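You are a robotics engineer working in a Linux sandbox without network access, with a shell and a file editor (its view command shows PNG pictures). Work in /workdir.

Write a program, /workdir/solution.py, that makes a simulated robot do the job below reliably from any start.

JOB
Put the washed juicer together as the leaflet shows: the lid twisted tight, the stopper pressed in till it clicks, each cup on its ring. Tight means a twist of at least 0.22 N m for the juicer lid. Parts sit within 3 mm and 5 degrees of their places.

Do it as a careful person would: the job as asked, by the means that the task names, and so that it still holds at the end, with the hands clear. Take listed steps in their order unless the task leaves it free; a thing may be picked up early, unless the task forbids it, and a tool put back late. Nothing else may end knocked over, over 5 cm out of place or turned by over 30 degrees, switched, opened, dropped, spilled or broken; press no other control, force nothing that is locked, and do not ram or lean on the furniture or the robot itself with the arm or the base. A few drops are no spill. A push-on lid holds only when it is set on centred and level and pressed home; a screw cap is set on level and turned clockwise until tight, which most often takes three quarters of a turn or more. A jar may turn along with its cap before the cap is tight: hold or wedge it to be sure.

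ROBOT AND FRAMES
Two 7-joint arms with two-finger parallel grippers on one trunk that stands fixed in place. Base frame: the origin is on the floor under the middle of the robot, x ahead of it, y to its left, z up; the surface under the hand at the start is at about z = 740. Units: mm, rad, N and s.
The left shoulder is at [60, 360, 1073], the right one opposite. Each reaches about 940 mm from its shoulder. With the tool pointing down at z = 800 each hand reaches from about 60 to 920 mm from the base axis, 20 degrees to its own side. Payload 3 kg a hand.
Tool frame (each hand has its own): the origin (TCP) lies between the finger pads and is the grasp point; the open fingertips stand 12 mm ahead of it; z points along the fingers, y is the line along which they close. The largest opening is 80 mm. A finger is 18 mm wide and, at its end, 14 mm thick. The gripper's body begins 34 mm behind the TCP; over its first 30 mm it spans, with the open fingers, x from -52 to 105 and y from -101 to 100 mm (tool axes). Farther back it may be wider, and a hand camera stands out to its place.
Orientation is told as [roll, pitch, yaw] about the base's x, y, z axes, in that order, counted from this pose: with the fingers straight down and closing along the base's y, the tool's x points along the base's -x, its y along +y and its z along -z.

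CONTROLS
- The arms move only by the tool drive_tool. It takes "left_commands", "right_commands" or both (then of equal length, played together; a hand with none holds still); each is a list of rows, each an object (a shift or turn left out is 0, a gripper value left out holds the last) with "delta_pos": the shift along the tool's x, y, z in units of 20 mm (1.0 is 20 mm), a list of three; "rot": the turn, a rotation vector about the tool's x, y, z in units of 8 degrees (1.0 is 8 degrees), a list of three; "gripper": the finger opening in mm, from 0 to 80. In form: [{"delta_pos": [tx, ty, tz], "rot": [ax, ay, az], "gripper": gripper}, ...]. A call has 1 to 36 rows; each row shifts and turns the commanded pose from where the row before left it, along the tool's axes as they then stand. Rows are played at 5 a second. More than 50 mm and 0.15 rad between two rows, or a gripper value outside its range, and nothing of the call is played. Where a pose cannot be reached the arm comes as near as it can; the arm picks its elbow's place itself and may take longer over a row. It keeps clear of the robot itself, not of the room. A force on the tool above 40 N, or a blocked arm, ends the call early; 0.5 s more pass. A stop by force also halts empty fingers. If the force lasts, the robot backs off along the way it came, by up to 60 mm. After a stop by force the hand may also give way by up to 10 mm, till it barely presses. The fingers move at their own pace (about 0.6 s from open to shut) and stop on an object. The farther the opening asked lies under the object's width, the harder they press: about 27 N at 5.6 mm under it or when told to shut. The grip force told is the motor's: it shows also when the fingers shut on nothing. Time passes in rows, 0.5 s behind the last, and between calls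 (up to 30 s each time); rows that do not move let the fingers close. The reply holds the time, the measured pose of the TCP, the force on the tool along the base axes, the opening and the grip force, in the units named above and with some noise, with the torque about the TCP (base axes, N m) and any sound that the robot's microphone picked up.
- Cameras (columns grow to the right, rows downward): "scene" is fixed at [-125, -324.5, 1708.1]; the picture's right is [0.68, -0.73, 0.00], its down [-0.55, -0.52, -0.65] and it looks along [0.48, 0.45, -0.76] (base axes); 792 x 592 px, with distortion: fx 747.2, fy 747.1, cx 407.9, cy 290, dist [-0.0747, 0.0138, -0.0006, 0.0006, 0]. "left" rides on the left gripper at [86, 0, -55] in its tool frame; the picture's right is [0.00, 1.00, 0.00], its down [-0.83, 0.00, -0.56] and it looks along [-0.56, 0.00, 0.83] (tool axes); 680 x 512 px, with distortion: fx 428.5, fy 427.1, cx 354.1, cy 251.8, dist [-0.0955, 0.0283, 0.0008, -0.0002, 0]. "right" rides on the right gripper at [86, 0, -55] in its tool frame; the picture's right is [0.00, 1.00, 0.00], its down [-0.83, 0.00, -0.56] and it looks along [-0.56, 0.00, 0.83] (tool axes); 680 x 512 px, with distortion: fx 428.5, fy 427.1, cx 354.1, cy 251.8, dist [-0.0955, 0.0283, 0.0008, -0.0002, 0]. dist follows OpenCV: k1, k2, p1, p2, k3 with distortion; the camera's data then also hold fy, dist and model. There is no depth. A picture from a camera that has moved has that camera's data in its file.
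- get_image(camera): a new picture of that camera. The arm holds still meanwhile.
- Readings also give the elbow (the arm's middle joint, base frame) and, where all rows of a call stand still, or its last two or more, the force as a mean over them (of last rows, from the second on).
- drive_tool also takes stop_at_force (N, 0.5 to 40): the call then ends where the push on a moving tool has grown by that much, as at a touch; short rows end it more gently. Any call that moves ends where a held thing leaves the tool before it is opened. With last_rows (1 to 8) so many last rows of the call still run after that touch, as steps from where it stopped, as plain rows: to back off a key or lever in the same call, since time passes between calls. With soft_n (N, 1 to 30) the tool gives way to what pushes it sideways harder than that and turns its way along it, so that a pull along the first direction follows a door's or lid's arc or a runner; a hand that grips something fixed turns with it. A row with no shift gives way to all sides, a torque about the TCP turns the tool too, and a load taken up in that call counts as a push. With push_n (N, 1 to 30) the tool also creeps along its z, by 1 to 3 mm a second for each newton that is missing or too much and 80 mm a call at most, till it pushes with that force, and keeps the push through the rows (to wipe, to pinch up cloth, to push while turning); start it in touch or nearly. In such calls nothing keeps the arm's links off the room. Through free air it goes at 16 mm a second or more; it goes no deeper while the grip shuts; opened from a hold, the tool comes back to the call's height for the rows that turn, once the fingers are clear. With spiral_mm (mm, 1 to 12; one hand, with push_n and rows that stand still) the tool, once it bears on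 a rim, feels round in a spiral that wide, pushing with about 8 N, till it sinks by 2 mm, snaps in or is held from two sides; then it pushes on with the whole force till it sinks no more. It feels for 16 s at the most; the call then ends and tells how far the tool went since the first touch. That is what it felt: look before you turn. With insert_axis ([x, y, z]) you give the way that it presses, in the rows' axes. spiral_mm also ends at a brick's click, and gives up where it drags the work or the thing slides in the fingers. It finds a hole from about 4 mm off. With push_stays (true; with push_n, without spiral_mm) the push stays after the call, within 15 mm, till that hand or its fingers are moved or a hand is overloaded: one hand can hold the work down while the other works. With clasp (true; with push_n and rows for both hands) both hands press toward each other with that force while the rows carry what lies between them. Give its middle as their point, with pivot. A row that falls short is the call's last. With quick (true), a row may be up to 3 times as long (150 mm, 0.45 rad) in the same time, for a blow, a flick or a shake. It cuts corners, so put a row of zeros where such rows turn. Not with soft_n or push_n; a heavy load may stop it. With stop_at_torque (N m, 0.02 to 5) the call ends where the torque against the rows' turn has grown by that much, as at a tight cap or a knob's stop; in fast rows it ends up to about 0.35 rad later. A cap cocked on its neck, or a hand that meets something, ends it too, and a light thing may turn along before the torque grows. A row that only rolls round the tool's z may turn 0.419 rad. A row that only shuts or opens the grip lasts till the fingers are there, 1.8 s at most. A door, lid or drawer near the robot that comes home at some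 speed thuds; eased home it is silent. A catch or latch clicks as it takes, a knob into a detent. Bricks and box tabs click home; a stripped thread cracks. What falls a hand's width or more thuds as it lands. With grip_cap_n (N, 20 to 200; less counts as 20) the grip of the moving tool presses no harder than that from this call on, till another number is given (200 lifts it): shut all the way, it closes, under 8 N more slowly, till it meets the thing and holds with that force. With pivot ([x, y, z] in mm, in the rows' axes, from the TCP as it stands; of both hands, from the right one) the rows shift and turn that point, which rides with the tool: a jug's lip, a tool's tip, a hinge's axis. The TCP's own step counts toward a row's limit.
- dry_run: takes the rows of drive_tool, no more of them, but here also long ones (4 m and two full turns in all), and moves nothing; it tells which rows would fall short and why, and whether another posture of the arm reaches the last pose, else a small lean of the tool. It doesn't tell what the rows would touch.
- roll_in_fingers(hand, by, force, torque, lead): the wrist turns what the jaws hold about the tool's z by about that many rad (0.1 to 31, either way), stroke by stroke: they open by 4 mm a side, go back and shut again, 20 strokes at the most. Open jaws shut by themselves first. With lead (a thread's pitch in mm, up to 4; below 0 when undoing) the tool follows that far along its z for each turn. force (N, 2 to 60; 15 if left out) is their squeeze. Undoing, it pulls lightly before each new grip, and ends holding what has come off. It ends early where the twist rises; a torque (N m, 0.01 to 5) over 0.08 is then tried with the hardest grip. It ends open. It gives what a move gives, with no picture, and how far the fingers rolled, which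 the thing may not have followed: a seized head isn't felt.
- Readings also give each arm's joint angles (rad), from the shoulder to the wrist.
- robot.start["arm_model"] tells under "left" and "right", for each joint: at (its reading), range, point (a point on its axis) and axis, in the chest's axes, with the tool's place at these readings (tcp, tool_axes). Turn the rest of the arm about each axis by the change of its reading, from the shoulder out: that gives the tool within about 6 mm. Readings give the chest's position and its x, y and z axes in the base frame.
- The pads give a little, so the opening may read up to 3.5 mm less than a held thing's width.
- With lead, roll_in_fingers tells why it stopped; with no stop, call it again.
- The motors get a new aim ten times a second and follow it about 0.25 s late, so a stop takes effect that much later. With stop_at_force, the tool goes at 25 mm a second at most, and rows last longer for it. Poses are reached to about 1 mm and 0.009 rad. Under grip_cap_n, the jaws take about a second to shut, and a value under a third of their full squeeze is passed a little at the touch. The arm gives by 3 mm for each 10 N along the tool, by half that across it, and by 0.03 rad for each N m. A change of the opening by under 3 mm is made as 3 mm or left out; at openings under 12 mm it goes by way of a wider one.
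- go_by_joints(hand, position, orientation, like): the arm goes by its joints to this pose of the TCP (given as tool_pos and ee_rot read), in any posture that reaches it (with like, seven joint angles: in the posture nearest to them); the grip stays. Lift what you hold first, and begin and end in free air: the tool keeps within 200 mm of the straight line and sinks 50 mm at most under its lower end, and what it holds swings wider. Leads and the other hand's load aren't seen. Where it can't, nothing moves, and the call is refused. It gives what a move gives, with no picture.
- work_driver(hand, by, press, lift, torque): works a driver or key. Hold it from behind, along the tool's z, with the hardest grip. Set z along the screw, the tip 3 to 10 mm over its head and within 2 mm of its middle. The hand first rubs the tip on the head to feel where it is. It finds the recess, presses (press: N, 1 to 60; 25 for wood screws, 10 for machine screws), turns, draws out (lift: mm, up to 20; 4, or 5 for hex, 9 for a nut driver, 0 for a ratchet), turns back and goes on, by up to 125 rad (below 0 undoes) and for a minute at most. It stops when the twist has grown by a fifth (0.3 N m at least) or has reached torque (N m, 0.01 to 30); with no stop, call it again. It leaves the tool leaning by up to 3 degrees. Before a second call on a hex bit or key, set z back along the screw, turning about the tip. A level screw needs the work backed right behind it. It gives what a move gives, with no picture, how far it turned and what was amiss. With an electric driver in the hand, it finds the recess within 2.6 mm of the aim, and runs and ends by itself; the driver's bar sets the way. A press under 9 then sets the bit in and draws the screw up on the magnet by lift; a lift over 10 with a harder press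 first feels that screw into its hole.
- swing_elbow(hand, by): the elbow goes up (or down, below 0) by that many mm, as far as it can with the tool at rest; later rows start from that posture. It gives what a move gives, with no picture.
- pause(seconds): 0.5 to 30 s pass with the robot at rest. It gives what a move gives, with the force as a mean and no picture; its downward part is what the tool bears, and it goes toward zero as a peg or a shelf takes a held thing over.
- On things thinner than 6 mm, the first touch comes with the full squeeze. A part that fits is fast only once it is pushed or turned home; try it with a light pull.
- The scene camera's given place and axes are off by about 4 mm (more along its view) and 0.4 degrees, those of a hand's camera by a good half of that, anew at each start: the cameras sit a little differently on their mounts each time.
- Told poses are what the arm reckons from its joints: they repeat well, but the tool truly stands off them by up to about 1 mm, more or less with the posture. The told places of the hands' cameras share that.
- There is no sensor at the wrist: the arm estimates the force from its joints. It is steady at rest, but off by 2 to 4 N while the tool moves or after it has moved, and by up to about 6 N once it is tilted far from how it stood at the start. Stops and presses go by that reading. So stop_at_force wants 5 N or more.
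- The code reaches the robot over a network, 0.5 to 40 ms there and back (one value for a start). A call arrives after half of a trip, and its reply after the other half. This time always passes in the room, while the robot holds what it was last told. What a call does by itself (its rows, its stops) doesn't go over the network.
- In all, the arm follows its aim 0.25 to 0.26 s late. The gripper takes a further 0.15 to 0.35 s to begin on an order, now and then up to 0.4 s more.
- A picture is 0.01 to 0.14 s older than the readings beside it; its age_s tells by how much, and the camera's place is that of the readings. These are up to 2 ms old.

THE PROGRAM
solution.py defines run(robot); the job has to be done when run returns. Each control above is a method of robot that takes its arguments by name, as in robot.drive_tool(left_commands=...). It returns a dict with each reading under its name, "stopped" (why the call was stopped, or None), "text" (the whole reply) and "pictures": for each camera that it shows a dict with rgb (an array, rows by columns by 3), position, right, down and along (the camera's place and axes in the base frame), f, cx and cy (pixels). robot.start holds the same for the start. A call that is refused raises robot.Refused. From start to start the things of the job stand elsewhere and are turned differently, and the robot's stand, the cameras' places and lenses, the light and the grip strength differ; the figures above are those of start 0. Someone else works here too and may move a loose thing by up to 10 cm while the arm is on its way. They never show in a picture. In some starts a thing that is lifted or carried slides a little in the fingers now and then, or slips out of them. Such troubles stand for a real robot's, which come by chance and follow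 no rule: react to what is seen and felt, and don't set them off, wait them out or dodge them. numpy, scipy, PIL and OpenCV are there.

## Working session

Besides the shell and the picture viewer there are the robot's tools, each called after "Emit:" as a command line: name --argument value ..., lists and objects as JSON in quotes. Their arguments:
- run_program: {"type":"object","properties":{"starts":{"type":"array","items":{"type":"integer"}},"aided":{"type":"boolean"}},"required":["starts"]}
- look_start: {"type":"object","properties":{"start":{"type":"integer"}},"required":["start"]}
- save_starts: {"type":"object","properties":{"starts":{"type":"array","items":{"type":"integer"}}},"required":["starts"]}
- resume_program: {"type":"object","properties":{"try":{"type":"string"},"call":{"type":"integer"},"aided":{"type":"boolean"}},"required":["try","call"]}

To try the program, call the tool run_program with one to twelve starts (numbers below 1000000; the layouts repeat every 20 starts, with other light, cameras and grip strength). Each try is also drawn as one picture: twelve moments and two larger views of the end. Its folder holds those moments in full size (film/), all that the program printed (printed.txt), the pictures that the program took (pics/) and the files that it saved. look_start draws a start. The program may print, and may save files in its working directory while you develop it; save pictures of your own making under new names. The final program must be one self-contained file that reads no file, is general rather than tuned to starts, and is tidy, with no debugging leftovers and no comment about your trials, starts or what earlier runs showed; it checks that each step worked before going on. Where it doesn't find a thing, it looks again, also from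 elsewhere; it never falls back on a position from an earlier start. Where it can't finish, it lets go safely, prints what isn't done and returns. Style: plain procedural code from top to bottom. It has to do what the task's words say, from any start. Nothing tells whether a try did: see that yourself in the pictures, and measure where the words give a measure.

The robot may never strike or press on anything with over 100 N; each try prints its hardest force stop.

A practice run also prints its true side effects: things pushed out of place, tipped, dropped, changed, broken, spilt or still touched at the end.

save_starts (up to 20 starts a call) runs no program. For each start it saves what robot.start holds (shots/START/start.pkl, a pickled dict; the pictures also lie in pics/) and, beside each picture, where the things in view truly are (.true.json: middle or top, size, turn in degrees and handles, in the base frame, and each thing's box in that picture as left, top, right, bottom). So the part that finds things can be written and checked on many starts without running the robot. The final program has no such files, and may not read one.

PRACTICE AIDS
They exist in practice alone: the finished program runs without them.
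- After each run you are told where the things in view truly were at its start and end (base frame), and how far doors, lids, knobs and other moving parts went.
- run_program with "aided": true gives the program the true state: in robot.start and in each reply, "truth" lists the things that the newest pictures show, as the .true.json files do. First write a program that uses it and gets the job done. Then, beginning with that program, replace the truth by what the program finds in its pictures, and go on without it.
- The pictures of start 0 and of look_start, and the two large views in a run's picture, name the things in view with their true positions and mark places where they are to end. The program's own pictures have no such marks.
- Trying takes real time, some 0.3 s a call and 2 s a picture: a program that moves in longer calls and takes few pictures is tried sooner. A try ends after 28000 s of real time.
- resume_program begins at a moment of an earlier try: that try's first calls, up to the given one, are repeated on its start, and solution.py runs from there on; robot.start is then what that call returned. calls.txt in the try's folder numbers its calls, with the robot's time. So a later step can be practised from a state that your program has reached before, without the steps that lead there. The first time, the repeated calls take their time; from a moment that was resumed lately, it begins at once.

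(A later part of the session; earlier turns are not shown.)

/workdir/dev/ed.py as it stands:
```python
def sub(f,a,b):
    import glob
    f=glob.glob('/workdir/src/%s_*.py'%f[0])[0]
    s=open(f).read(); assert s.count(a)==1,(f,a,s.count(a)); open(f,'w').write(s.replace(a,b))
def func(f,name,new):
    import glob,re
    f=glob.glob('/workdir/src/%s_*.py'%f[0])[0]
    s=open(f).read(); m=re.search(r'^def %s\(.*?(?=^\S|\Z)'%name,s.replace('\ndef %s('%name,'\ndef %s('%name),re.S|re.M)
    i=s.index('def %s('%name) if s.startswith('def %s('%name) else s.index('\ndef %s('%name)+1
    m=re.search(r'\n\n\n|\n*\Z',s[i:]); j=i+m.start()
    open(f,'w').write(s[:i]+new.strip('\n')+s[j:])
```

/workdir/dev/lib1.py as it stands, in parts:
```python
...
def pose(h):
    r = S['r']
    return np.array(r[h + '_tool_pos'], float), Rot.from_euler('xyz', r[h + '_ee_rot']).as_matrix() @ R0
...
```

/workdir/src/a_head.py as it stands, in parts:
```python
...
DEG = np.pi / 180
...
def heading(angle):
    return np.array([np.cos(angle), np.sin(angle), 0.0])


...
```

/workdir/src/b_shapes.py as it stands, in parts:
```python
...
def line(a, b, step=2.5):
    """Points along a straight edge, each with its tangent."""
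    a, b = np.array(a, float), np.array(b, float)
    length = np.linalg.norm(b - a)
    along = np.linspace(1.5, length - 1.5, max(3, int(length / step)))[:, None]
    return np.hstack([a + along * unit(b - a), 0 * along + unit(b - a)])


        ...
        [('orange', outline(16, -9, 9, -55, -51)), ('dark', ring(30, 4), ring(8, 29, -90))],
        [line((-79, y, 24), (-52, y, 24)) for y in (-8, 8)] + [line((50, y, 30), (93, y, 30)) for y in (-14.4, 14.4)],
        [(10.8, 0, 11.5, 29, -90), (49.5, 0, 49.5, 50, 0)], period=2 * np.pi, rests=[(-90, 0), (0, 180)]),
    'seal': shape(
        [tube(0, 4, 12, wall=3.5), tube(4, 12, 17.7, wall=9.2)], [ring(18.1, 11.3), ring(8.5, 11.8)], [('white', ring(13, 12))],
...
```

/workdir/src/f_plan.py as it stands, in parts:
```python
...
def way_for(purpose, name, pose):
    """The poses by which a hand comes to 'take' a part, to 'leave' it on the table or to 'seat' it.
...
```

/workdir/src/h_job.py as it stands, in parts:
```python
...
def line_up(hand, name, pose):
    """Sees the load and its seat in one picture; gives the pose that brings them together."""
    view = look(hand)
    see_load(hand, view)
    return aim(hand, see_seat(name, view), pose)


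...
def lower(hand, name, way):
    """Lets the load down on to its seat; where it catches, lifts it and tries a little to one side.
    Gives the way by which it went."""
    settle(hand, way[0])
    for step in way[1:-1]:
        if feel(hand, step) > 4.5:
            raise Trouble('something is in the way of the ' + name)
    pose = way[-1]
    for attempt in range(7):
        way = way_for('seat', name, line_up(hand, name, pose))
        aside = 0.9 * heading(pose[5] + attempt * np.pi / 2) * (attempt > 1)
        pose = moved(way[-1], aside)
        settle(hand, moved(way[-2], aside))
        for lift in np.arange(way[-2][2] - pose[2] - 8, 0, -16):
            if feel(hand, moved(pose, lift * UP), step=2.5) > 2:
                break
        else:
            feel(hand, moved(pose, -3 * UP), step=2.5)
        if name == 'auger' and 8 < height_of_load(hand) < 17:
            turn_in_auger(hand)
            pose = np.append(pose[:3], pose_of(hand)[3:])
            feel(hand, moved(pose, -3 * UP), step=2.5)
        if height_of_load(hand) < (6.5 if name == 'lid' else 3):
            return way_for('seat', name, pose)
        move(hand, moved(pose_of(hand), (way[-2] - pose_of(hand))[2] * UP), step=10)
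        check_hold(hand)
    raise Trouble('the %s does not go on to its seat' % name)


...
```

View /workdir/pics/a.png

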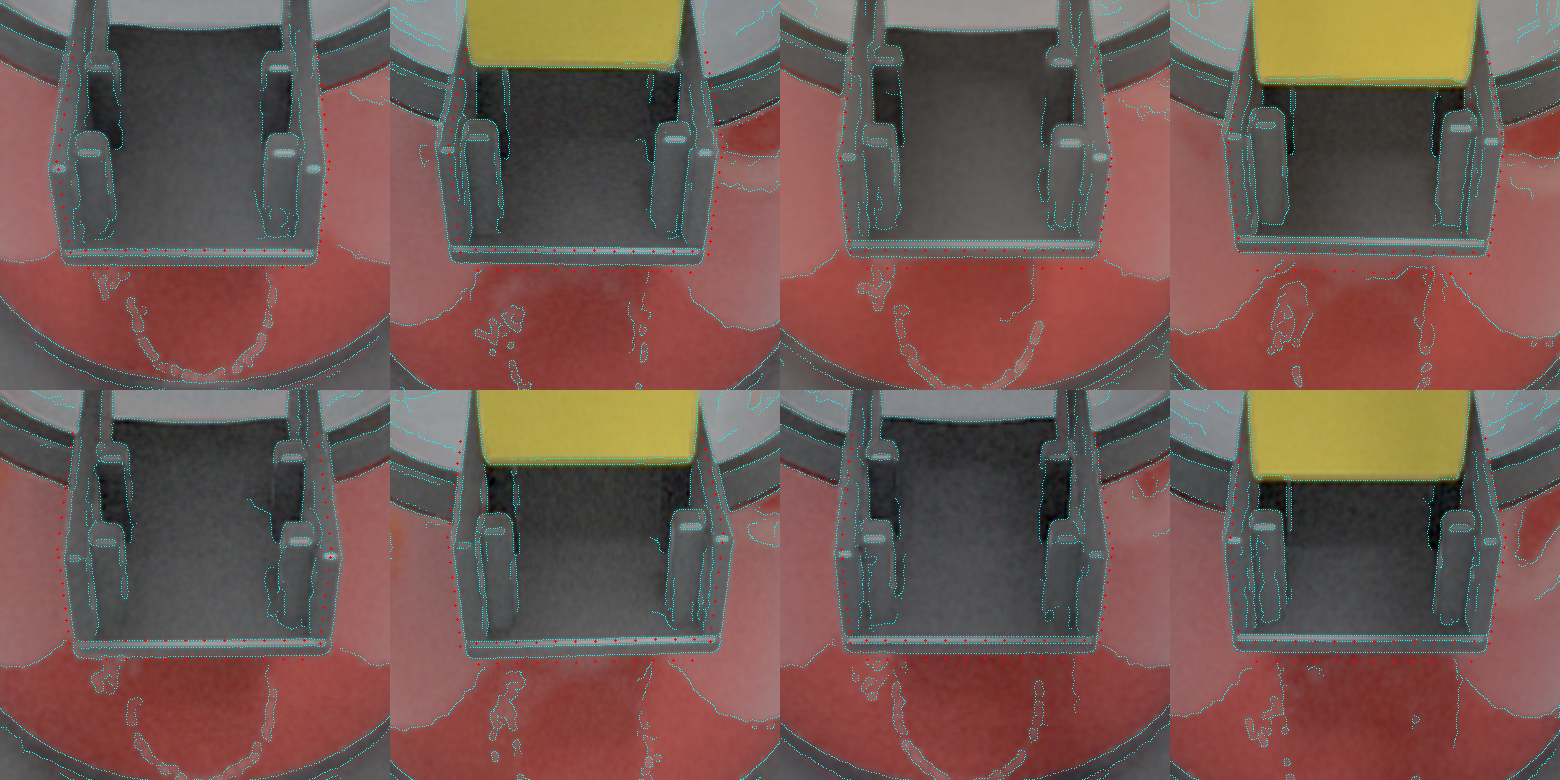

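```bash
cd /workdir/dev; export OMP_NUM_THREADS=1 OPENBLAS_NUM_THREADS=1; cat > _e.py <<'E'
from ed import *
sub('b','''        [line((-79, y, 24), (-52, y, 24)) for y in (-8, 8)] + [line((50, y, 30), (93, y, 30)) for y in (-14.4, 14.4)],
''','''        [line((-79, y, 24), (-52, y, 24)) for y in (-8, 8)] + [line((50, y, 30), (93, y, 30)) for y in (-14.4, 14.4)]
        + [line((93, y, 10), (93, y, 30)) for y in (-16.7, 16.7)] + [line((93, -16, 9.7), (93, 16, 9.7), 1)],
''')
sub('h','''    for attempt in range(7):
        way = way_for('seat', name, line_up(hand, name, pose))
        aside = 0.9 * heading(pose[5] + attempt * np.pi / 2) * (attempt > 1)
''','''    for far, angle in ((0, 0), (0, 0), (1.1, 180), (1.1, 0), (1, 90), (1, 270), (2.2, 180), (2.2, 0), (2, 70), (2, 250)):
        way = way_for('seat', name, line_up(hand, name, pose))
        aside = far * heading(pose[5] + angle * DEG)
''')
E
python _e.py; (python t27.py 028_start66 028_start69 > /tmp/a.txt 2>&1 &  python t27.py 028_start70 028_start71 028_start67 > /tmp/b.txt 2>&1; wait); cat /tmp/a.txt /tmp/b.txt | grep -oE '^[0-9]+|(bowl|gate|lid) [^|]*' | paste -s;  awk '$1>=609 && $1<=685' ../runs/028_start66/log.txt | cut -c1-175 | grep -vE 'line_up|travel l|reach_for'
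```

```text
66	bowl -0.1,-1.4>0.6,-1.0 	lid -1.4,2.0>-1.1,1.7 	gate 0.3,-1.0>-0.5,1.1 	69	bowl -1.0,-1.1>-1.1,-1.1 	lid -0.4,0.8>-0.6,0.5 	gate -1.9,-0.4>-1.8,0.9 	70	bowl 1.7,0.2>1.4,-0.3 	lid -0.1,1.8>-0.3,1.8 	gate -0.4,-0.4>-0.3,-0.5 	71	bowl 3.0,0.2>3.2,-0.4 	lid -1.5,0.7>-1.4,0.5 	gate -0.8,-0.3>-0.8,0.6 	67	bowl -0.0,0.5>0.2,0.3 	lid -0.8,0.7>-0.9,0.6 	gate 0.2,0.1>0.2,0.1
 609  813.4      . l 1 [610.7, 504.2, 802.7] [0.0, 55.1, -59.7] F [1.3, 0.1, -0.2] Tz 0.25 w 79.7 0.0 el 8 
 610  815.4      . l 3 [610.8, 504.2, 802.6] [-0.1, 55.1, -59.7] F [1.5, 0.1, -0.2] Tz 0.26 w 58.3 36.8 el 8 
 611  816.6      . l 3 [609.6, 504.5, 832.5] [-0.2, 55.2, -60.3] F [1.3, -0.8, -1.6] Tz 0.22 w 58.3 37.0 el 8 
 613  819.4      . l 10 [606.1, 488.7, 929.0] [0.2, 28.4, -60.2] F [1.4, -0.6, 0.2] Tz 0.21 w 58.3 37.2 el 1 stops so far: 1, the hardest at 40 N | stopped in row 10 (left han
 613  819.4 !!! travel the left hand was stopped on its way
 614  821.1      . l 4 [606.2, 488.8, 929.4] [0.3, 28.4, -60.1] F [2.4, 0.1, 0.8] Tz 0.22 w 80.1 0.0 el 0 heard: thud | stops so far: 1, the hardest at 40 N
 614  821.1 !!! DROPPED juice cup
 615  823.2 recover
 616  826.1      . l 5 [606.5, 488.7, 989.9] [0.4, 28.4, -60.0] F [2.6, -1.0, -1.8] Tz 0.19 w 80.1 0.0 el 1 stops so far: 1, the hardest at 40 N
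 616  826.1 find juice cup
 618  828.1      . l 6 [605.8, 478.3, 939.4] [-0.1, 22.2, -45.0] F [1.1, -1.3, 1.3] Tz 0.22 w 80.1 0.0 el 1 stops so far: 1, the hardest at 40 N
 621  831.8      . l 15 [517.3, 363.0, 939.4] [-0.1, -10.0, 45.2] F [1.4, -1.1, 0.1] Tz 0.08 w 80.1 0.1 el 3 stops so far: 1, the hardest at 40 N
 624  834.4      . l 9 [619.6, 367.9, 940.1] [0.2, -0.1, 89.9] F [-0.2, -0.5, -0.5] Tz 0.25 w 80.1 0.0 el 4 stops so far: 1, the hardest at 40 N
 625  834.4    search juice cup q 0.10 [608.3, 377.8] ERR [-47.7, -25.2, 8.7] yaw 0.0 truetilt 88 age 0
 625  834.4    fallen juice cup q 0.39 tilt 88 ERR [2.3, -0.5, -3.8] yaw 0.0 truetilt 88 age 0 spots [[662.0, 403.0], [650.0, 435.0], [674.0, 371.0], [786.0, 523.0]] cpu 4
 627  843.6      . l 19 [617.1, 444.9, 940.0] [0.1, -0.3, -45.2] F [0.5, -1.9, -0.6] Tz 0.13 w 80.1 0.1 el 14 stops so far: 1, the hardest at 40 N
 628  845.0      . l 3 [616.5, 443.4, 848.8] [-0.1, 0.2, -45.1] F [0.3, -0.6, -0.2] Tz 0.12 w 80.1 0.0 el 26 stops so far: 1, the hardest at 40 N
 631  848.0      . l 11 [598.6, 403.1, 848.1] [0.0, -0.3, 0.2] F [1.7, 0.2, 1.9] Tz 0.26 w 80.1 0.1 el 12 stops so far: 1, the hardest at 40 N
 634  851.0      . l 11 [616.5, 360.6, 848.5] [-0.1, 0.1, 45.0] F [1.0, -0.6, -0.1] Tz 0.19 w 80.1 0.1 el 1 stops so far: 1, the hardest at 40 N
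 635  851.0    search juice cup q 0.14 [654.1, 416.2] ERR [-1.9, 13.2, 9.1] yaw 0.0 truetilt 88 age 0
 635  851.0    fallen juice cup q 0.40 tilt 89 ERR [1.5, -0.6, -1.8] yaw 0.0 truetilt 88 age 0 spots [[658.0, 402.0]] cpu 2
 635  851.0 move_on_table juice cup
 635  851.0 take juice cup ('left', (63, 59, 0, 0), -55, 0, 0)
 637  858.4      . l 20 [692.1, 346.0, 829.7] [0.2, 34.1, -58.4] F [1.0, 0.1, -0.4] Tz 0.18 w 80.1 0.1 el 21 stops so far: 1, the hardest at 40 N
 638  858.4    fit juice cup q 0.59 moved [2.0, 4.1, -4.1] yaw -0.3 tilt 85.3 ERR [3.1, 3.4, -3.5] yaw 0.0 truetilt 88 age 0
 639  860.5      . l 3 [683.8, 365.3, 806.4] [-0.1, 30.5, -59.3] F [2.3, -1.8, -0.3] Tz 0.22 w 80.1 0.0 el 23 stops so far: 1, the hardest at 40 N
 640  863.0      . l 10 [672.7, 383.8, 768.0] [0.1, 30.0, -58.7] F [1.6, -0.7, 1.5] Tz 0.29 w 80.1 0.1 el 22 stops so far: 1, the hardest at 40 N
 641  863.0    fit juice cup q 0.42 moved [0.6, -0.9, 1.9] yaw 0.4 tilt 87.4 ERR [2.7, 1.4, -2.0] yaw 0.0 truetilt 88 age 0
 642  864.0      . l 1 [672.5, 384.8, 767.7] [0.1, 32.2, -59.2] F [0.1, -1.5, 2.8] Tz 0.16 w 80.1 0.0 el 21 stops so far: 1, the hardest at 40 N
 643  864.8      . l 1 [672.3, 383.5, 767.2] [0.1, 32.2, -59.2] F [0.4, -1.2, 1.8] Tz 0.08 w 80.1 0.0 el 20 stops so far: 1, the hardest at 40 N
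 644  867.0      . l 3 [672.0, 383.1, 766.7] [-0.2, 32.7, -59.4] F [0.7, -0.8, 3.0] Tz 0.06 w 58.3 37.3 el 20 stops so far: 1, the hardest at 40 N
 645  868.1      . l 3 [672.3, 384.2, 796.7] [0.0, 32.2, -59.2] F [1.4, -0.1, -1.3] Tz 0.06 w 58.3 36.8 el 20 stops so far: 1, the hardest at 40 N
 645  868.1 set_aside left
 647  873.3      . l 17 [488.7, 238.5, 935.2] [0.3, -54.5, -45.5] F [-0.1, 1.5, -2.1] Tz 0.0 w 58.1 36.7 el 20 stops so far: 1, the hardest at 40 N
 648  874.5      . l 3 [489.1, 237.0, 849.6] [0.1, -54.6, -45.5] F [-1.1, -1.0, -0.9] Tz 0.35 w 58.1 36.4 el 20 stops so far: 1, the hardest at 40 N
 649  874.5    fit juice cup q 0.49 moved [-0.1, 1.0, -1.7] yaw -0.0 tilt 1.0 ERR [2.9, -1.2, -1.5] yaw 0.0 truetilt 1 age 0
 650  875.5      . l 1 [488.7, 236.1, 850.2] [1.4, -55.6, -46.0] F [-0.4, -1.0, -0.9] Tz 0.18 w 58.1 36.7 el 20 stops so far: 1, the hardest at 40 N
 651  876.2      . l 1 [487.7, 236.7, 849.9] [1.3, -55.6, -46.5] F [-0.7, -0.9, -1.1] Tz 0.21 w 58.1 36.8 el 19 stops so far: 1, the hardest at 40 N
 652  878.1      . l 3 [487.8, 236.3, 817.2] [0.3, -55.3, -45.6] F [-0.8, -1.4, -2.5] Tz 0.35 w 58.1 36.6 el 38 stops so far: 1, the hardest at 40 N
 653  880.2      . l 9 [488.5, 236.7, 804.0] [1.3, -55.1, -46.0] F [1.4, -1.2, 0.7] Tz 0.11 w 58.1 36.7 el 42 stops so far: 1, the hardest at 40 N | stopped in row 8 (left han
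 654  881.2      . l 3 [488.2, 235.8, 803.8] [1.6, -55.3, -46.6] F [0.0, -1.2, 1.4] Tz 0.11 w 58.1 36.7 el 42 stops so far: 1, the hardest at 40 N | stopped in row 2 (left han
 654  881.2 let_go left
 655  882.2      . l 1 [488.3, 235.9, 803.7] [1.6, -55.3, -46.5] F [0.0, -1.1, 0.9] Tz 0.09 w 75.1 0.1 el 42 stops so far: 1, the hardest at 40 N
 656  884.5      . l 4 [487.8, 236.4, 849.4] [1.6, -55.3, -46.5] F [-0.9, -0.9, -0.6] Tz 0.17 w 75.1 0.0 el 22 stops so far: 1, the hardest at 40 N
 656  884.5 find juice cup
 657  885.6      . l 1 [487.8, 236.4, 850.5] [0.7, -55.4, -45.8] F [-0.1, 0.9, -1.2] Tz 0.02 w 80.1 0.1 el 22 stops so far: 1, the hardest at 40 N
 659  889.2      . l 15 [476.2, 251.5, 939.7] [0.4, 22.0, -44.8] F [1.3, -1.6, -0.7] Tz 0.14 w 80.1 0.0 el 12 stops so far: 1, the hardest at 40 N
 662  891.8      . l 9 [470.4, 237.6, 940.0] [0.0, 22.1, -0.0] F [1.5, 1.5, -0.3] Tz 0.15 w 80.1 0.0 el 14 stops so far: 1, the hardest at 40 N
 665  894.0      . l 7 [475.9, 224.5, 940.2] [-0.3, 22.3, 45.0] F [0.6, -0.2, -1.2] Tz 0.06 w 80.1 0.0 el 3 stops so far: 1, the hardest at 40 N
 666  894.0    search juice cup q 0.47 [486.3, 240.9] ERR [0.3, 1.9, -0.7] yaw 0.0 truetilt 0 age 0
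 666  894.0    fallen juice cup q 0.31 tilt 176 ERR [2.7, 0.8, -2.0] yaw 0.0 truetilt 0 age 0 spots [[488.0, 244.0], [448.0, 68.0], [456.0, 140.0], [448.0, 104.0]] cpu 8
 666  894.0 take juice cup ('left', (63, 59, 0, 0), 55, 0, 0)
 668  905.2      . l 8 [547.9, 240.2, 940.2] [0.2, 54.8, 0.1] F [2.0, -0.2, -2.3] Tz 0.26 w 80.1 0.0 el 96 stops so far: 1, the hardest at 40 N
 669  906.4      . l 0 [547.8, 240.4, 940.6] [0.1, 54.8, 0.1] F [1.1, 0.2, -1.0] Tz 0.24 w 80.1 0.0 el 54 left hand out of reach, approached as far as the arm can: row 1 | sto
 670  907.5      . l 3 [547.0, 240.5, 845.7] [0.2, 55.1, 0.1] F [1.1, 1.3, -0.7] Tz 0.2 w 80.1 0.0 el 58 stops so far: 1, the hardest at 40 N
 671  907.5    fit juice cup q 0.57 moved [-1.7, -0.4, 2.3] yaw 0.0 tilt 0.0 ERR [-1.4, 1.5, 1.6] yaw 0.0 truetilt 0 age 0
 672  909.5      . l 3 [522.5, 241.5, 827.4] [0.2, 55.0, -0.0] F [2.1, 0.5, -1.2] Tz 0.36 w 80.1 0.1 el 62 stops so far: 1, the hardest at 40 N
 673  912.1      . l 10 [484.3, 239.9, 803.1] [0.1, 55.0, -0.1] F [1.9, 0.1, 0.6] Tz 0.2 w 80.1 0.0 el 67 stops so far: 1, the hardest at 40 N
 674  912.1    fit juice cup q 0.42 moved [0.6, 1.6, -0.2] yaw 0.0 tilt 0.0 ERR [-0.8, 3.1, -0.9] yaw 0.0 truetilt 0 age 0
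 675  913.1      . l 1 [485.6, 242.3, 801.8] [0.1, 55.0, 0.4] F [2.0, -0.4, -0.7] Tz 0.23 w 80.1 0.0 el 66 stops so far: 1, the hardest at 40 N
 676  913.9      . l 1 [485.2, 242.2, 802.1] [0.1, 55.1, -0.1] F [1.0, 0.9, -0.3] Tz 0.28 w 80.1 0.1 el 66 stops so far: 1, the hardest at 40 N
 677  915.8      . l 3 [485.2, 242.2, 802.2] [0.2, 55.1, 0.0] F [1.1, 0.5, -0.3] Tz 0.25 w 58.0 37.3 el 66 stops so far: 1, the hardest at 40 N
 678  916.9      . l 3 [484.6, 241.4, 833.0] [-0.4, 55.0, -0.2] F [2.9, -0.1, -0.8] Tz 0.05 w 58.0 36.5 el 64 stops so far: 1, the hardest at 40 N
 680  918.4      . l 0 [485.4, 242.0, 832.4] [-0.4, 55.0, -0.2] F [2.1, -0.9, -1.0] Tz 0.05 w 58.0 36.4 el 36 left hand out of reach, approached as far as the arm can: row 1 |
 681  922.0      . l 15 [542.0, 139.2, 943.0] [0.2, 55.0, 75.8] F [1.0, 0.4, -1.2] Tz 0.07 w 58.0 36.8 el 16 stops so far: 1, the hardest at 40 N
 682  923.1      . l 3 [543.2, 139.1, 840.1] [0.0, 55.0, 75.6] F [-0.6, -0.3, -0.8] Tz 0.04 w 58.0 36.7 el 30 stops so far: 1, the hardest at 40 N
 683  923.1    fit juice cup q 0.76 moved [-0.9, 0.0, 3.1] yaw 0.0 tilt 1.1 ERR [-1.7, -2.4, 2.3] yaw 0.0 truetilt 0 age 0
 683  923.1    fit motor q 0.29 moved [-3.5, -2.4, 1.9] yaw 0.3 tilt 0.0 ERR [-1.7, -1.7, 1.9] yaw -0.2 truetilt 0 age 0
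 683  923.1 lower left juice cup
 684  924.2      . l 1 [539.1, 137.3, 835.8] [-0.3, 56.1, 75.3] F [1.1, 0.8, -0.6] Tz -0.02 w 58.0 37.3 el 31 stops so far: 1, the hardest at 40 N
 685  924.9      . l 1 [539.8, 137.6, 835.2] [0.7, 55.9, 76.1] F [0.2, 0.8, -0.5] Tz 0.07 w 58.0 37.0 el 31 stops so far: 1, the hardest at 40 N
```

```bash
cd /workdir; ls; wc -l src/*; cat src/a_*.py src/b_*.py
```

```text
data
dev
dump.py
dump2.py
pics
runs
shots
solution.py
src
start0
   82 src/a_head.py
  170 src/b_shapes.py
  204 src/c_vision.py
  189 src/d_search.py
  269 src/e_arms.py
  249 src/f_plan.py
  167 src/g_look.py
  398 src/h_job.py
 1728 total
"""Puts the slow juicer together in the order of its leaflet.

Lengths are in mm and angles in rad. The place of a thing is a 4 x 4 matrix with its origin in the
middle of the thing's foot. The pose of a hand is [x, y, z, roll, pitch, yaw], as the robot reads it.
"""
import cv2
import numpy as np
from scipy.ndimage import map_coordinates
from scipy.spatial.transform import Rotation

TABLE = 740.0
HANDS = ('left', 'right')
UP = np.array([0.0, 0.0, 1.0])
DEG = np.pi / 180
FALLEN = 30 * DEG
TOOL_DOWN = np.diag([-1.0, 1.0, -1.0])

where = {}      # name: place in the base frame, for each thing that is not in a hand
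held = {}       # hand: (name, place in the tool frame)
mount = {}      # camera: correction of its place
state = {}      # the robot, its last readings, the work area and the parts on the motor so far
rng = np.random.default_rng(0)


class Trouble(Exception):
    """A step did not work out."""


# ---------------------------------------------------------------- geometry

def unit(v):
    return v / np.maximum(np.linalg.norm(v, axis=-1, keepdims=True), 1e-9)


def heading(angle):
    return np.array([np.cos(angle), np.sin(angle), 0.0])


def wrap(angle, period=2 * np.pi):
    return (angle + period / 2) % period - period / 2


def frame(position, rotation=np.eye(3)):
    place = np.eye(4)
    place[:3, :3], place[:3, 3] = rotation, position
    return place


def upright(position, yaw=0.0):
    return frame(position, Rotation.from_rotvec(yaw * UP).as_matrix())


def yaw_of(place):
    return np.arctan2(place[1, 0], place[0, 0])


def tilt_of(place):
    return np.arccos(np.clip(place[2, 2], -1, 1))


def carry(place, points):
    return points @ place[:3, :3].T + place[:3, 3]


def local(place, points):
    return (points - place[:3, 3]) @ place[:3, :3]


def shifted(twist, pivot):
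    """The motion that turns by twist[3:] about the pivot and shifts by twist[:3]."""
    turn = Rotation.from_rotvec(twist[3:]).as_matrix()
    return frame(pivot - turn @ pivot + twist[:3], turn)


def tool_axes(poses):
    return Rotation.from_euler('xyz', np.asarray(poses)[..., 3:]).as_matrix() @ TOOL_DOWN


def tool_frame(pose):
    return frame(pose[:3], tool_axes(pose))


# ---------------------------------------------------------------- shapes of the things

def tube(z0, z1, r0, r1=None, wall=99.0, x=0.0, clear=False):
    """An upright round solid with the radius r0 at the height z0 and r1 at z1."""
    return dict(z=(z0, z1), low=(r0,), high=(r1 or r0,), wall=wall, x=x, clear=clear)


def block(z0, z1, low, high=None):
    """A solid between two rectangles, each given as (x0, x1, y0, y1)."""
    return dict(z=(z0, z1), low=low, high=high or low, clear=False)


def ring(r, z, x=0.0, y=0.0, arc=(0, 360)):
    """Points along a level circle, each with its tangent."""
    count = int(max(r, 12) * (arc[1] - arc[0]) * DEG / 3)
    a = (arc[0] + (np.arange(count) + 0.5) * (arc[1] - arc[0]) / count) * DEG
    return np.stack([x + r * np.cos(a), y + r * np.sin(a), z + 0 * a, -np.sin(a), np.cos(a), 0 * a], 1)


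def line(a, b, step=2.5):
    """Points along a straight edge, each with its tangent."""
    a, b = np.array(a, float), np.array(b, float)
    length = np.linalg.norm(b - a)
    along = np.linspace(1.5, length - 1.5, max(3, int(length / step)))[:, None]
    return np.hstack([a + along * unit(b - a), 0 * along + unit(b - a)])


def outline(z, x0, x1, y0, y1, step=2.5):
    corners = [(x0, y0, z), (x1, y0, z), (x1, y1, z), (x0, y1, z)]
    return np.vstack([line(corners[i - 1], corners[i], step) for i in range(4)])


def posts(z0, z1, x0, x1, y0, y1):
    return np.vstack([line((x, y, z0), (x, y, z1)) for x in (x0, x1) for y in (y0, y1)])


def shape(solids, marks, paint, edges=(), flanks=(), period=None, rests=()):
    """Marks are the level edges that show from above. Flanks are cones, (r0, z0, r1, z1, x), whose
    outline depends on the viewpoint. The period is the turn after which the thing looks the same.
    Rests are its tilts, in degrees about its x and y, when it has fallen over."""
    skin = []
    for solid in solids:
        z0, z1 = solid['z']
        for t in np.linspace(0, 1, int((z1 - z0) / 9) + 2):
            size = (1 - t) * np.array(solid['low']) + t * np.array(solid['high'])
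            z = z0 + t * (z1 - z0)
            skin.append(ring(size[0], z, solid['x'])[::2] if len(size) == 1 else outline(z, *size, step=7))
    skin = np.vstack(skin)[:, :3]
    middle = (skin.min(0) + skin.max(0)) / 2
    return dict(solids=solids, marks=np.vstack(marks), edges=np.vstack([*marks, *edges]), flanks=flanks, rests=rests,
                paint=[(colour, np.vstack(points)[:, :3]) for colour, *points in paint], period=period,
                skin=skin, middle=middle, reach=np.linalg.norm(skin - middle, axis=1).max(),
                radius=np.hypot(skin[:, 0], skin[:, 1]).max(), height=skin[:, 2].max())


def cup(clear, paint, edges):
    return shape([tube(0, 76, 26.8, 29.7, 2.5, clear=clear), tube(0, 4, 26.8, clear=clear)],
                 [ring(30, 75.6), ring(27.15, 75.7)], paint, [ring(27.1, 0.4), *edges], [(27.1, 0, 29.9, 76, 0)],
                 rests=[(0, 88), (0, 180)])


SHAPES = {
    'motor': shape(
        [block(0, 6, (-140, 140, -65, 65)), tube(6, 95, 60, 57), tube(95, 102, 55.8, wall=4.3), tube(95, 126, 7, 5)],
        [ring(r, 6, x) for r in (31.3, 33.6) for x in (-100, 100)]
        + [ring(r, 102, arc=(-70, 250)) for r in (51.6, 55.8)],
        [('red', ring(25, 95), ring(40, 95)),
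         ('light', *[line((x - 18, y, 6), (x + 18, y, 6)) for x in (-100, 100) for y in (-45, -41)])],
        [line((-105, y, 6), (105, y, 6), 6) for y in (-65, 65)] + [line((x, -30, 6), (x, 30, 6)) for x in (-140, 140)],
        period=2 * np.pi),
    'leaflet': shape(
        [block(0, 265, (-210, 210, -96, 96), (-210, 210, 52, 56))],
        [line((-210, -96, 1), (210, -96, 1), 5)],
        [('red', [(x, -80.6, 28) for x in (-162, -42, 106, 136)], [(x, -37.6, 105) for x in (-162, -82, 0, 162)]),
         ('dark', [(x, -80.6, 28) for x in (56, 66, 86, 156)]), ('light', [(x, -80.6, 28) for x in (-110, -95, 10, 30)])],
        [line((x, -96, 1), (x, 52, 265), 5) for x in (-210, 210)], period=2 * np.pi),
    'block': shape(
        [block(0, 18, (-20, 20, -20, 20))], [outline(18, -20, 20, -20, 20), ring(6.5, 18)],
        [('tan', ring(14, 18))], [outline(0, -20, 20, -20, 20), posts(0, 18, -20, 20, -20, 20)], period=np.pi / 2),
    'hopper': shape(
        [tube(0, 16, 28.7, wall=3), tube(16, 36.5, 28.7, 44.5, 5), tube(36.5, 45, 44.5, wall=3.3)],
        [ring(44.8, 45.2), ring(41.1, 45.1)], [('red', ring(43, 45), ring(33, 29))],
        [ring(44.8, 36.4), ring(41.1, 36.5), ring(20.9, 15.7), ring(29, 1)],
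        [(29, 0, 29, 16, 0), (44.7, 36.5, 44.7, 45, 0)], rests=[(0, 67), (0, 180)]),
    'bowl': shape(
        [tube(0, 50, 49.5, wall=2.5, clear=True), tube(0, 4, 49.5, wall=37), tube(0, 29, 11.5, x=-90),
         block(10, 24, (-82, -49, -8, 8)), block(0, 16, (-11, 11, -56, -49)), block(8, 12, (49, 92, -16, 16)),
         block(12, 30, (48, 93, -16.5, -14.5)), block(12, 30, (48, 93, 14.5, 16.5))],
        [ring(49.5, 50), ring(47, 50), ring(49.5, 4), ring(12.8, 4), ring(11.5, 29, -90), ring(6, 29, -90),
         outline(16, -11, 11, -56, -49), *[line((50, y, 30), (93, y, 30)) for y in (-16.8, 16.8)]],
        [('orange', outline(16, -9, 9, -55, -51)), ('dark', ring(30, 4), ring(8, 29, -90))],
        [line((-79, y, 24), (-52, y, 24)) for y in (-8, 8)] + [line((50, y, 30), (93, y, 30)) for y in (-14.4, 14.4)]
        + [line((93, y, 10), (93, y, 30)) for y in (-16.7, 16.7)] + [line((93, -16, 9.7), (93, 16, 9.7), 1)],
        [(10.8, 0, 11.5, 29, -90), (49.5, 0, 49.5, 50, 0)], period=2 * np.pi, rests=[(-90, 0), (0, 180)]),
    'seal': shape(
        [tube(0, 4, 12, wall=3.5), tube(4, 12, 17.7, wall=9.2)], [ring(18.1, 11.3), ring(8.5, 11.8)], [('white', ring(13, 12))],
        [ring(18.1, 3.6), ring(9, 0)], [(18.1, 4, 18.1, 12, 0)], rests=[(0, 90), (0, 180)]),
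    'gate': shape(
        [block(0, 2.2, (-3.5, 3.5, -13.3, 13.3), (-5, 5, -13.3, 13.3)), block(2.2, 32, (-5, 5, -13.3, 13.3))],
        [outline(31.8, -4.95, 4.95, -13.1, 13.1, 1.5)], [('yellow', outline(32, -2, 2, -10.5, 10.5))],
        [outline(0.1, -3.55, 3.55, -13.1, 13.1, 1.5), posts(2, 31, -4.95, 4.95, -13.1, 13.1),
         *[line((x, -13.1, 2.2), (x, 13.1, 2.2), 1) for x in (-4.95, 4.95)]],
        period=np.pi, rests=[(0, 90), (90, 0)]),
    'stopper': shape(
        [tube(0, 11.5, 5.8), tube(11.5, 21.5, 11), tube(21.5, 24, 11, 9)], [ring(11.1, 21.6)], [('orange', ring(7, 24))],
        [ring(9.4, 23.4), ring(11, 11.5), ring(5.7, 0)], [(11, 11.5, 11, 21.5, 0), (5.9, 0, 5.9, 11.5, 0)],
        rests=[(0, 66), (0, 90), (0, 180)]),
    'auger': shape(
        [tube(0, 30, 19.5, 27), tube(30, 48, 28), tube(48, 58, 27, 20), tube(58, 74, 11)],
        [ring(11, 72.6)], [('brown', ring(6, 74), ring(17, 58))],
        [ring(11, 57.5), ring(20, -0.5)], [(11, 58, 11, 74, 0)], rests=[(0, 80), (0, 120)]),
    'cage': shape(
        [tube(0, 6, 45.5, wall=4.3), tube(6, 44, 45.5, wall=4.3, clear=True), tube(44, 55, 45.5, wall=4.3)],
        [ring(r, z) for r in (45.5, 41.2) for z in (55, 6)], [('light', ring(43.5, 55))],
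        [ring(45.5, 44), ring(41.2, 44), ring(45.5, 0.5)], rests=[(0, 90), (0, 180)]),
    'strainer': shape(
        [tube(0, 8, 24.5, wall=6.2), tube(8, 51.5, 24.5, 37.5, 2), tube(51.5, 63.5, 39.5, wall=3.3)],
        [ring(39.5, 63.5), ring(36.2, 63.5)], [('dark', ring(37.8, 63.5))],
        [ring(39.5, 51.5), ring(36, 52.3), ring(18.4, 7), ring(25, 1.5)],
        [(24.5, 8, 37.5, 51, 0), (39.5, 51.5, 39.5, 63.5, 0)], rests=[(0, 74), (0, 180)]),
    'lid': shape(
        [tube(0, 14, 53.7, wall=3.3), tube(14, 36, 49.7, wall=2.5, clear=True),
         tube(36, 50, 49.7, 24.6, 5, clear=True), tube(50, 95, 24.6, wall=4, clear=True)],
        [ring(24.6, 95), ring(20.8, 95), ring(53.7, 14), ring(49.7, 36.3), ring(20.8, 50)], [('plain', ring(35, 44))],
        [ring(53.7, 0), ring(47.2, 14), ring(24.7, 50.8)], [(24.6, 50, 24.6, 95, 0)], rests=[(0, 113)]),
    'pulp cup': cup(False, [('dark', ring(28, 76), ring(10, 60))], []),
    'pusher': shape(
        [tube(0, 43, 19), tube(43, 50, 19, 25), tube(50, 53, 25), tube(53, 86, 14), tube(86, 88, 14, 11)],
        [ring(13.9, 85), ring(25, 52.5)], [('dark', ring(7, 88), ring(20, 53))],
        [ring(19, -1), ring(13.9, 52.8)], [(13.9, 53, 13.9, 85, 0), (19.4, 0, 19.4, 43, 0)],
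        rests=[(0, 84), (0, 108)]),
    'juice cup': cup(True, [('plain', ring(28, 76))], [ring(24.1, 3.8)]),
    'finger': shape(
        [block(-12, 12, (-9, 9, 0, 16), (-9, 9, 0, 14)), block(-36, -12, (-11, 11, 2, 30), (-10, 10, 0, 18))],
        [outline(12, -9, 9, 0, 14)], []),
    'pads': shape(
        [block(-5.9, 9.2, (-9, 9, 40, 49)), block(-5.9, 9.2, (-9, 9, -49, -40))],
        [line((x0, side * y0, z0), (x1, side * y1, z1), 0.5) for side in (1, -1) for x0, y0, z0, x1, y1, z1 in (
            (9, 49, -6, 9, 49, 9), (9, 39, 9.2, 9, 50, 9.2), (9, 48.7, -5.9, -9, 48.7, -5.9), (-9, 40, -5.6, -9, 49, -5.6))],
        [('dark', *[line((9, y, -5), (9, y, 8)) for y in (-45, 45)])], period=np.pi),
}


def laid_down(name, rotation):
    """The place of a thing that is turned so, with its middle over the origin and its lowest point on it."""
    model = SHAPES[name]
    return frame(-np.append((rotation @ model['middle'])[:2], (model['skin'] @ rotation[2]).min()), rotation)


def gap(name, points, opaque=False):
    """Signed distance from points, given in the thing's own frame, to its solids."""
    x, y, z = points[..., 0], points[..., 1], points[..., 2]
    nearest = np.full(x.shape, np.inf)
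    for solid in SHAPES[name]['solids']:
        if opaque and solid['clear']:
            continue
        z0, z1 = solid['z']
        t = np.clip((z - z0) / (z1 - z0), 0, 1)
        size = [a + t * (b - a) for a, b in zip(solid['low'], solid['high'])]
        if len(size) == 1:
            beyond = np.hypot(x - solid['x'], y) - size[0]
            apart = [np.maximum(beyond, -beyond - solid['wall'])]
        else:
            apart = [np.maximum(size[0] - x, x - size[1]), np.maximum(size[2] - y, y - size[3])]
        apart.append(np.maximum(z0 - z, z - z1))
        outside = np.sqrt(sum(np.maximum(d, 0) ** 2 for d in apart))
        nearest = np.minimum(nearest, outside + np.minimum(np.maximum.reduce(apart), 0))
    return nearest
```

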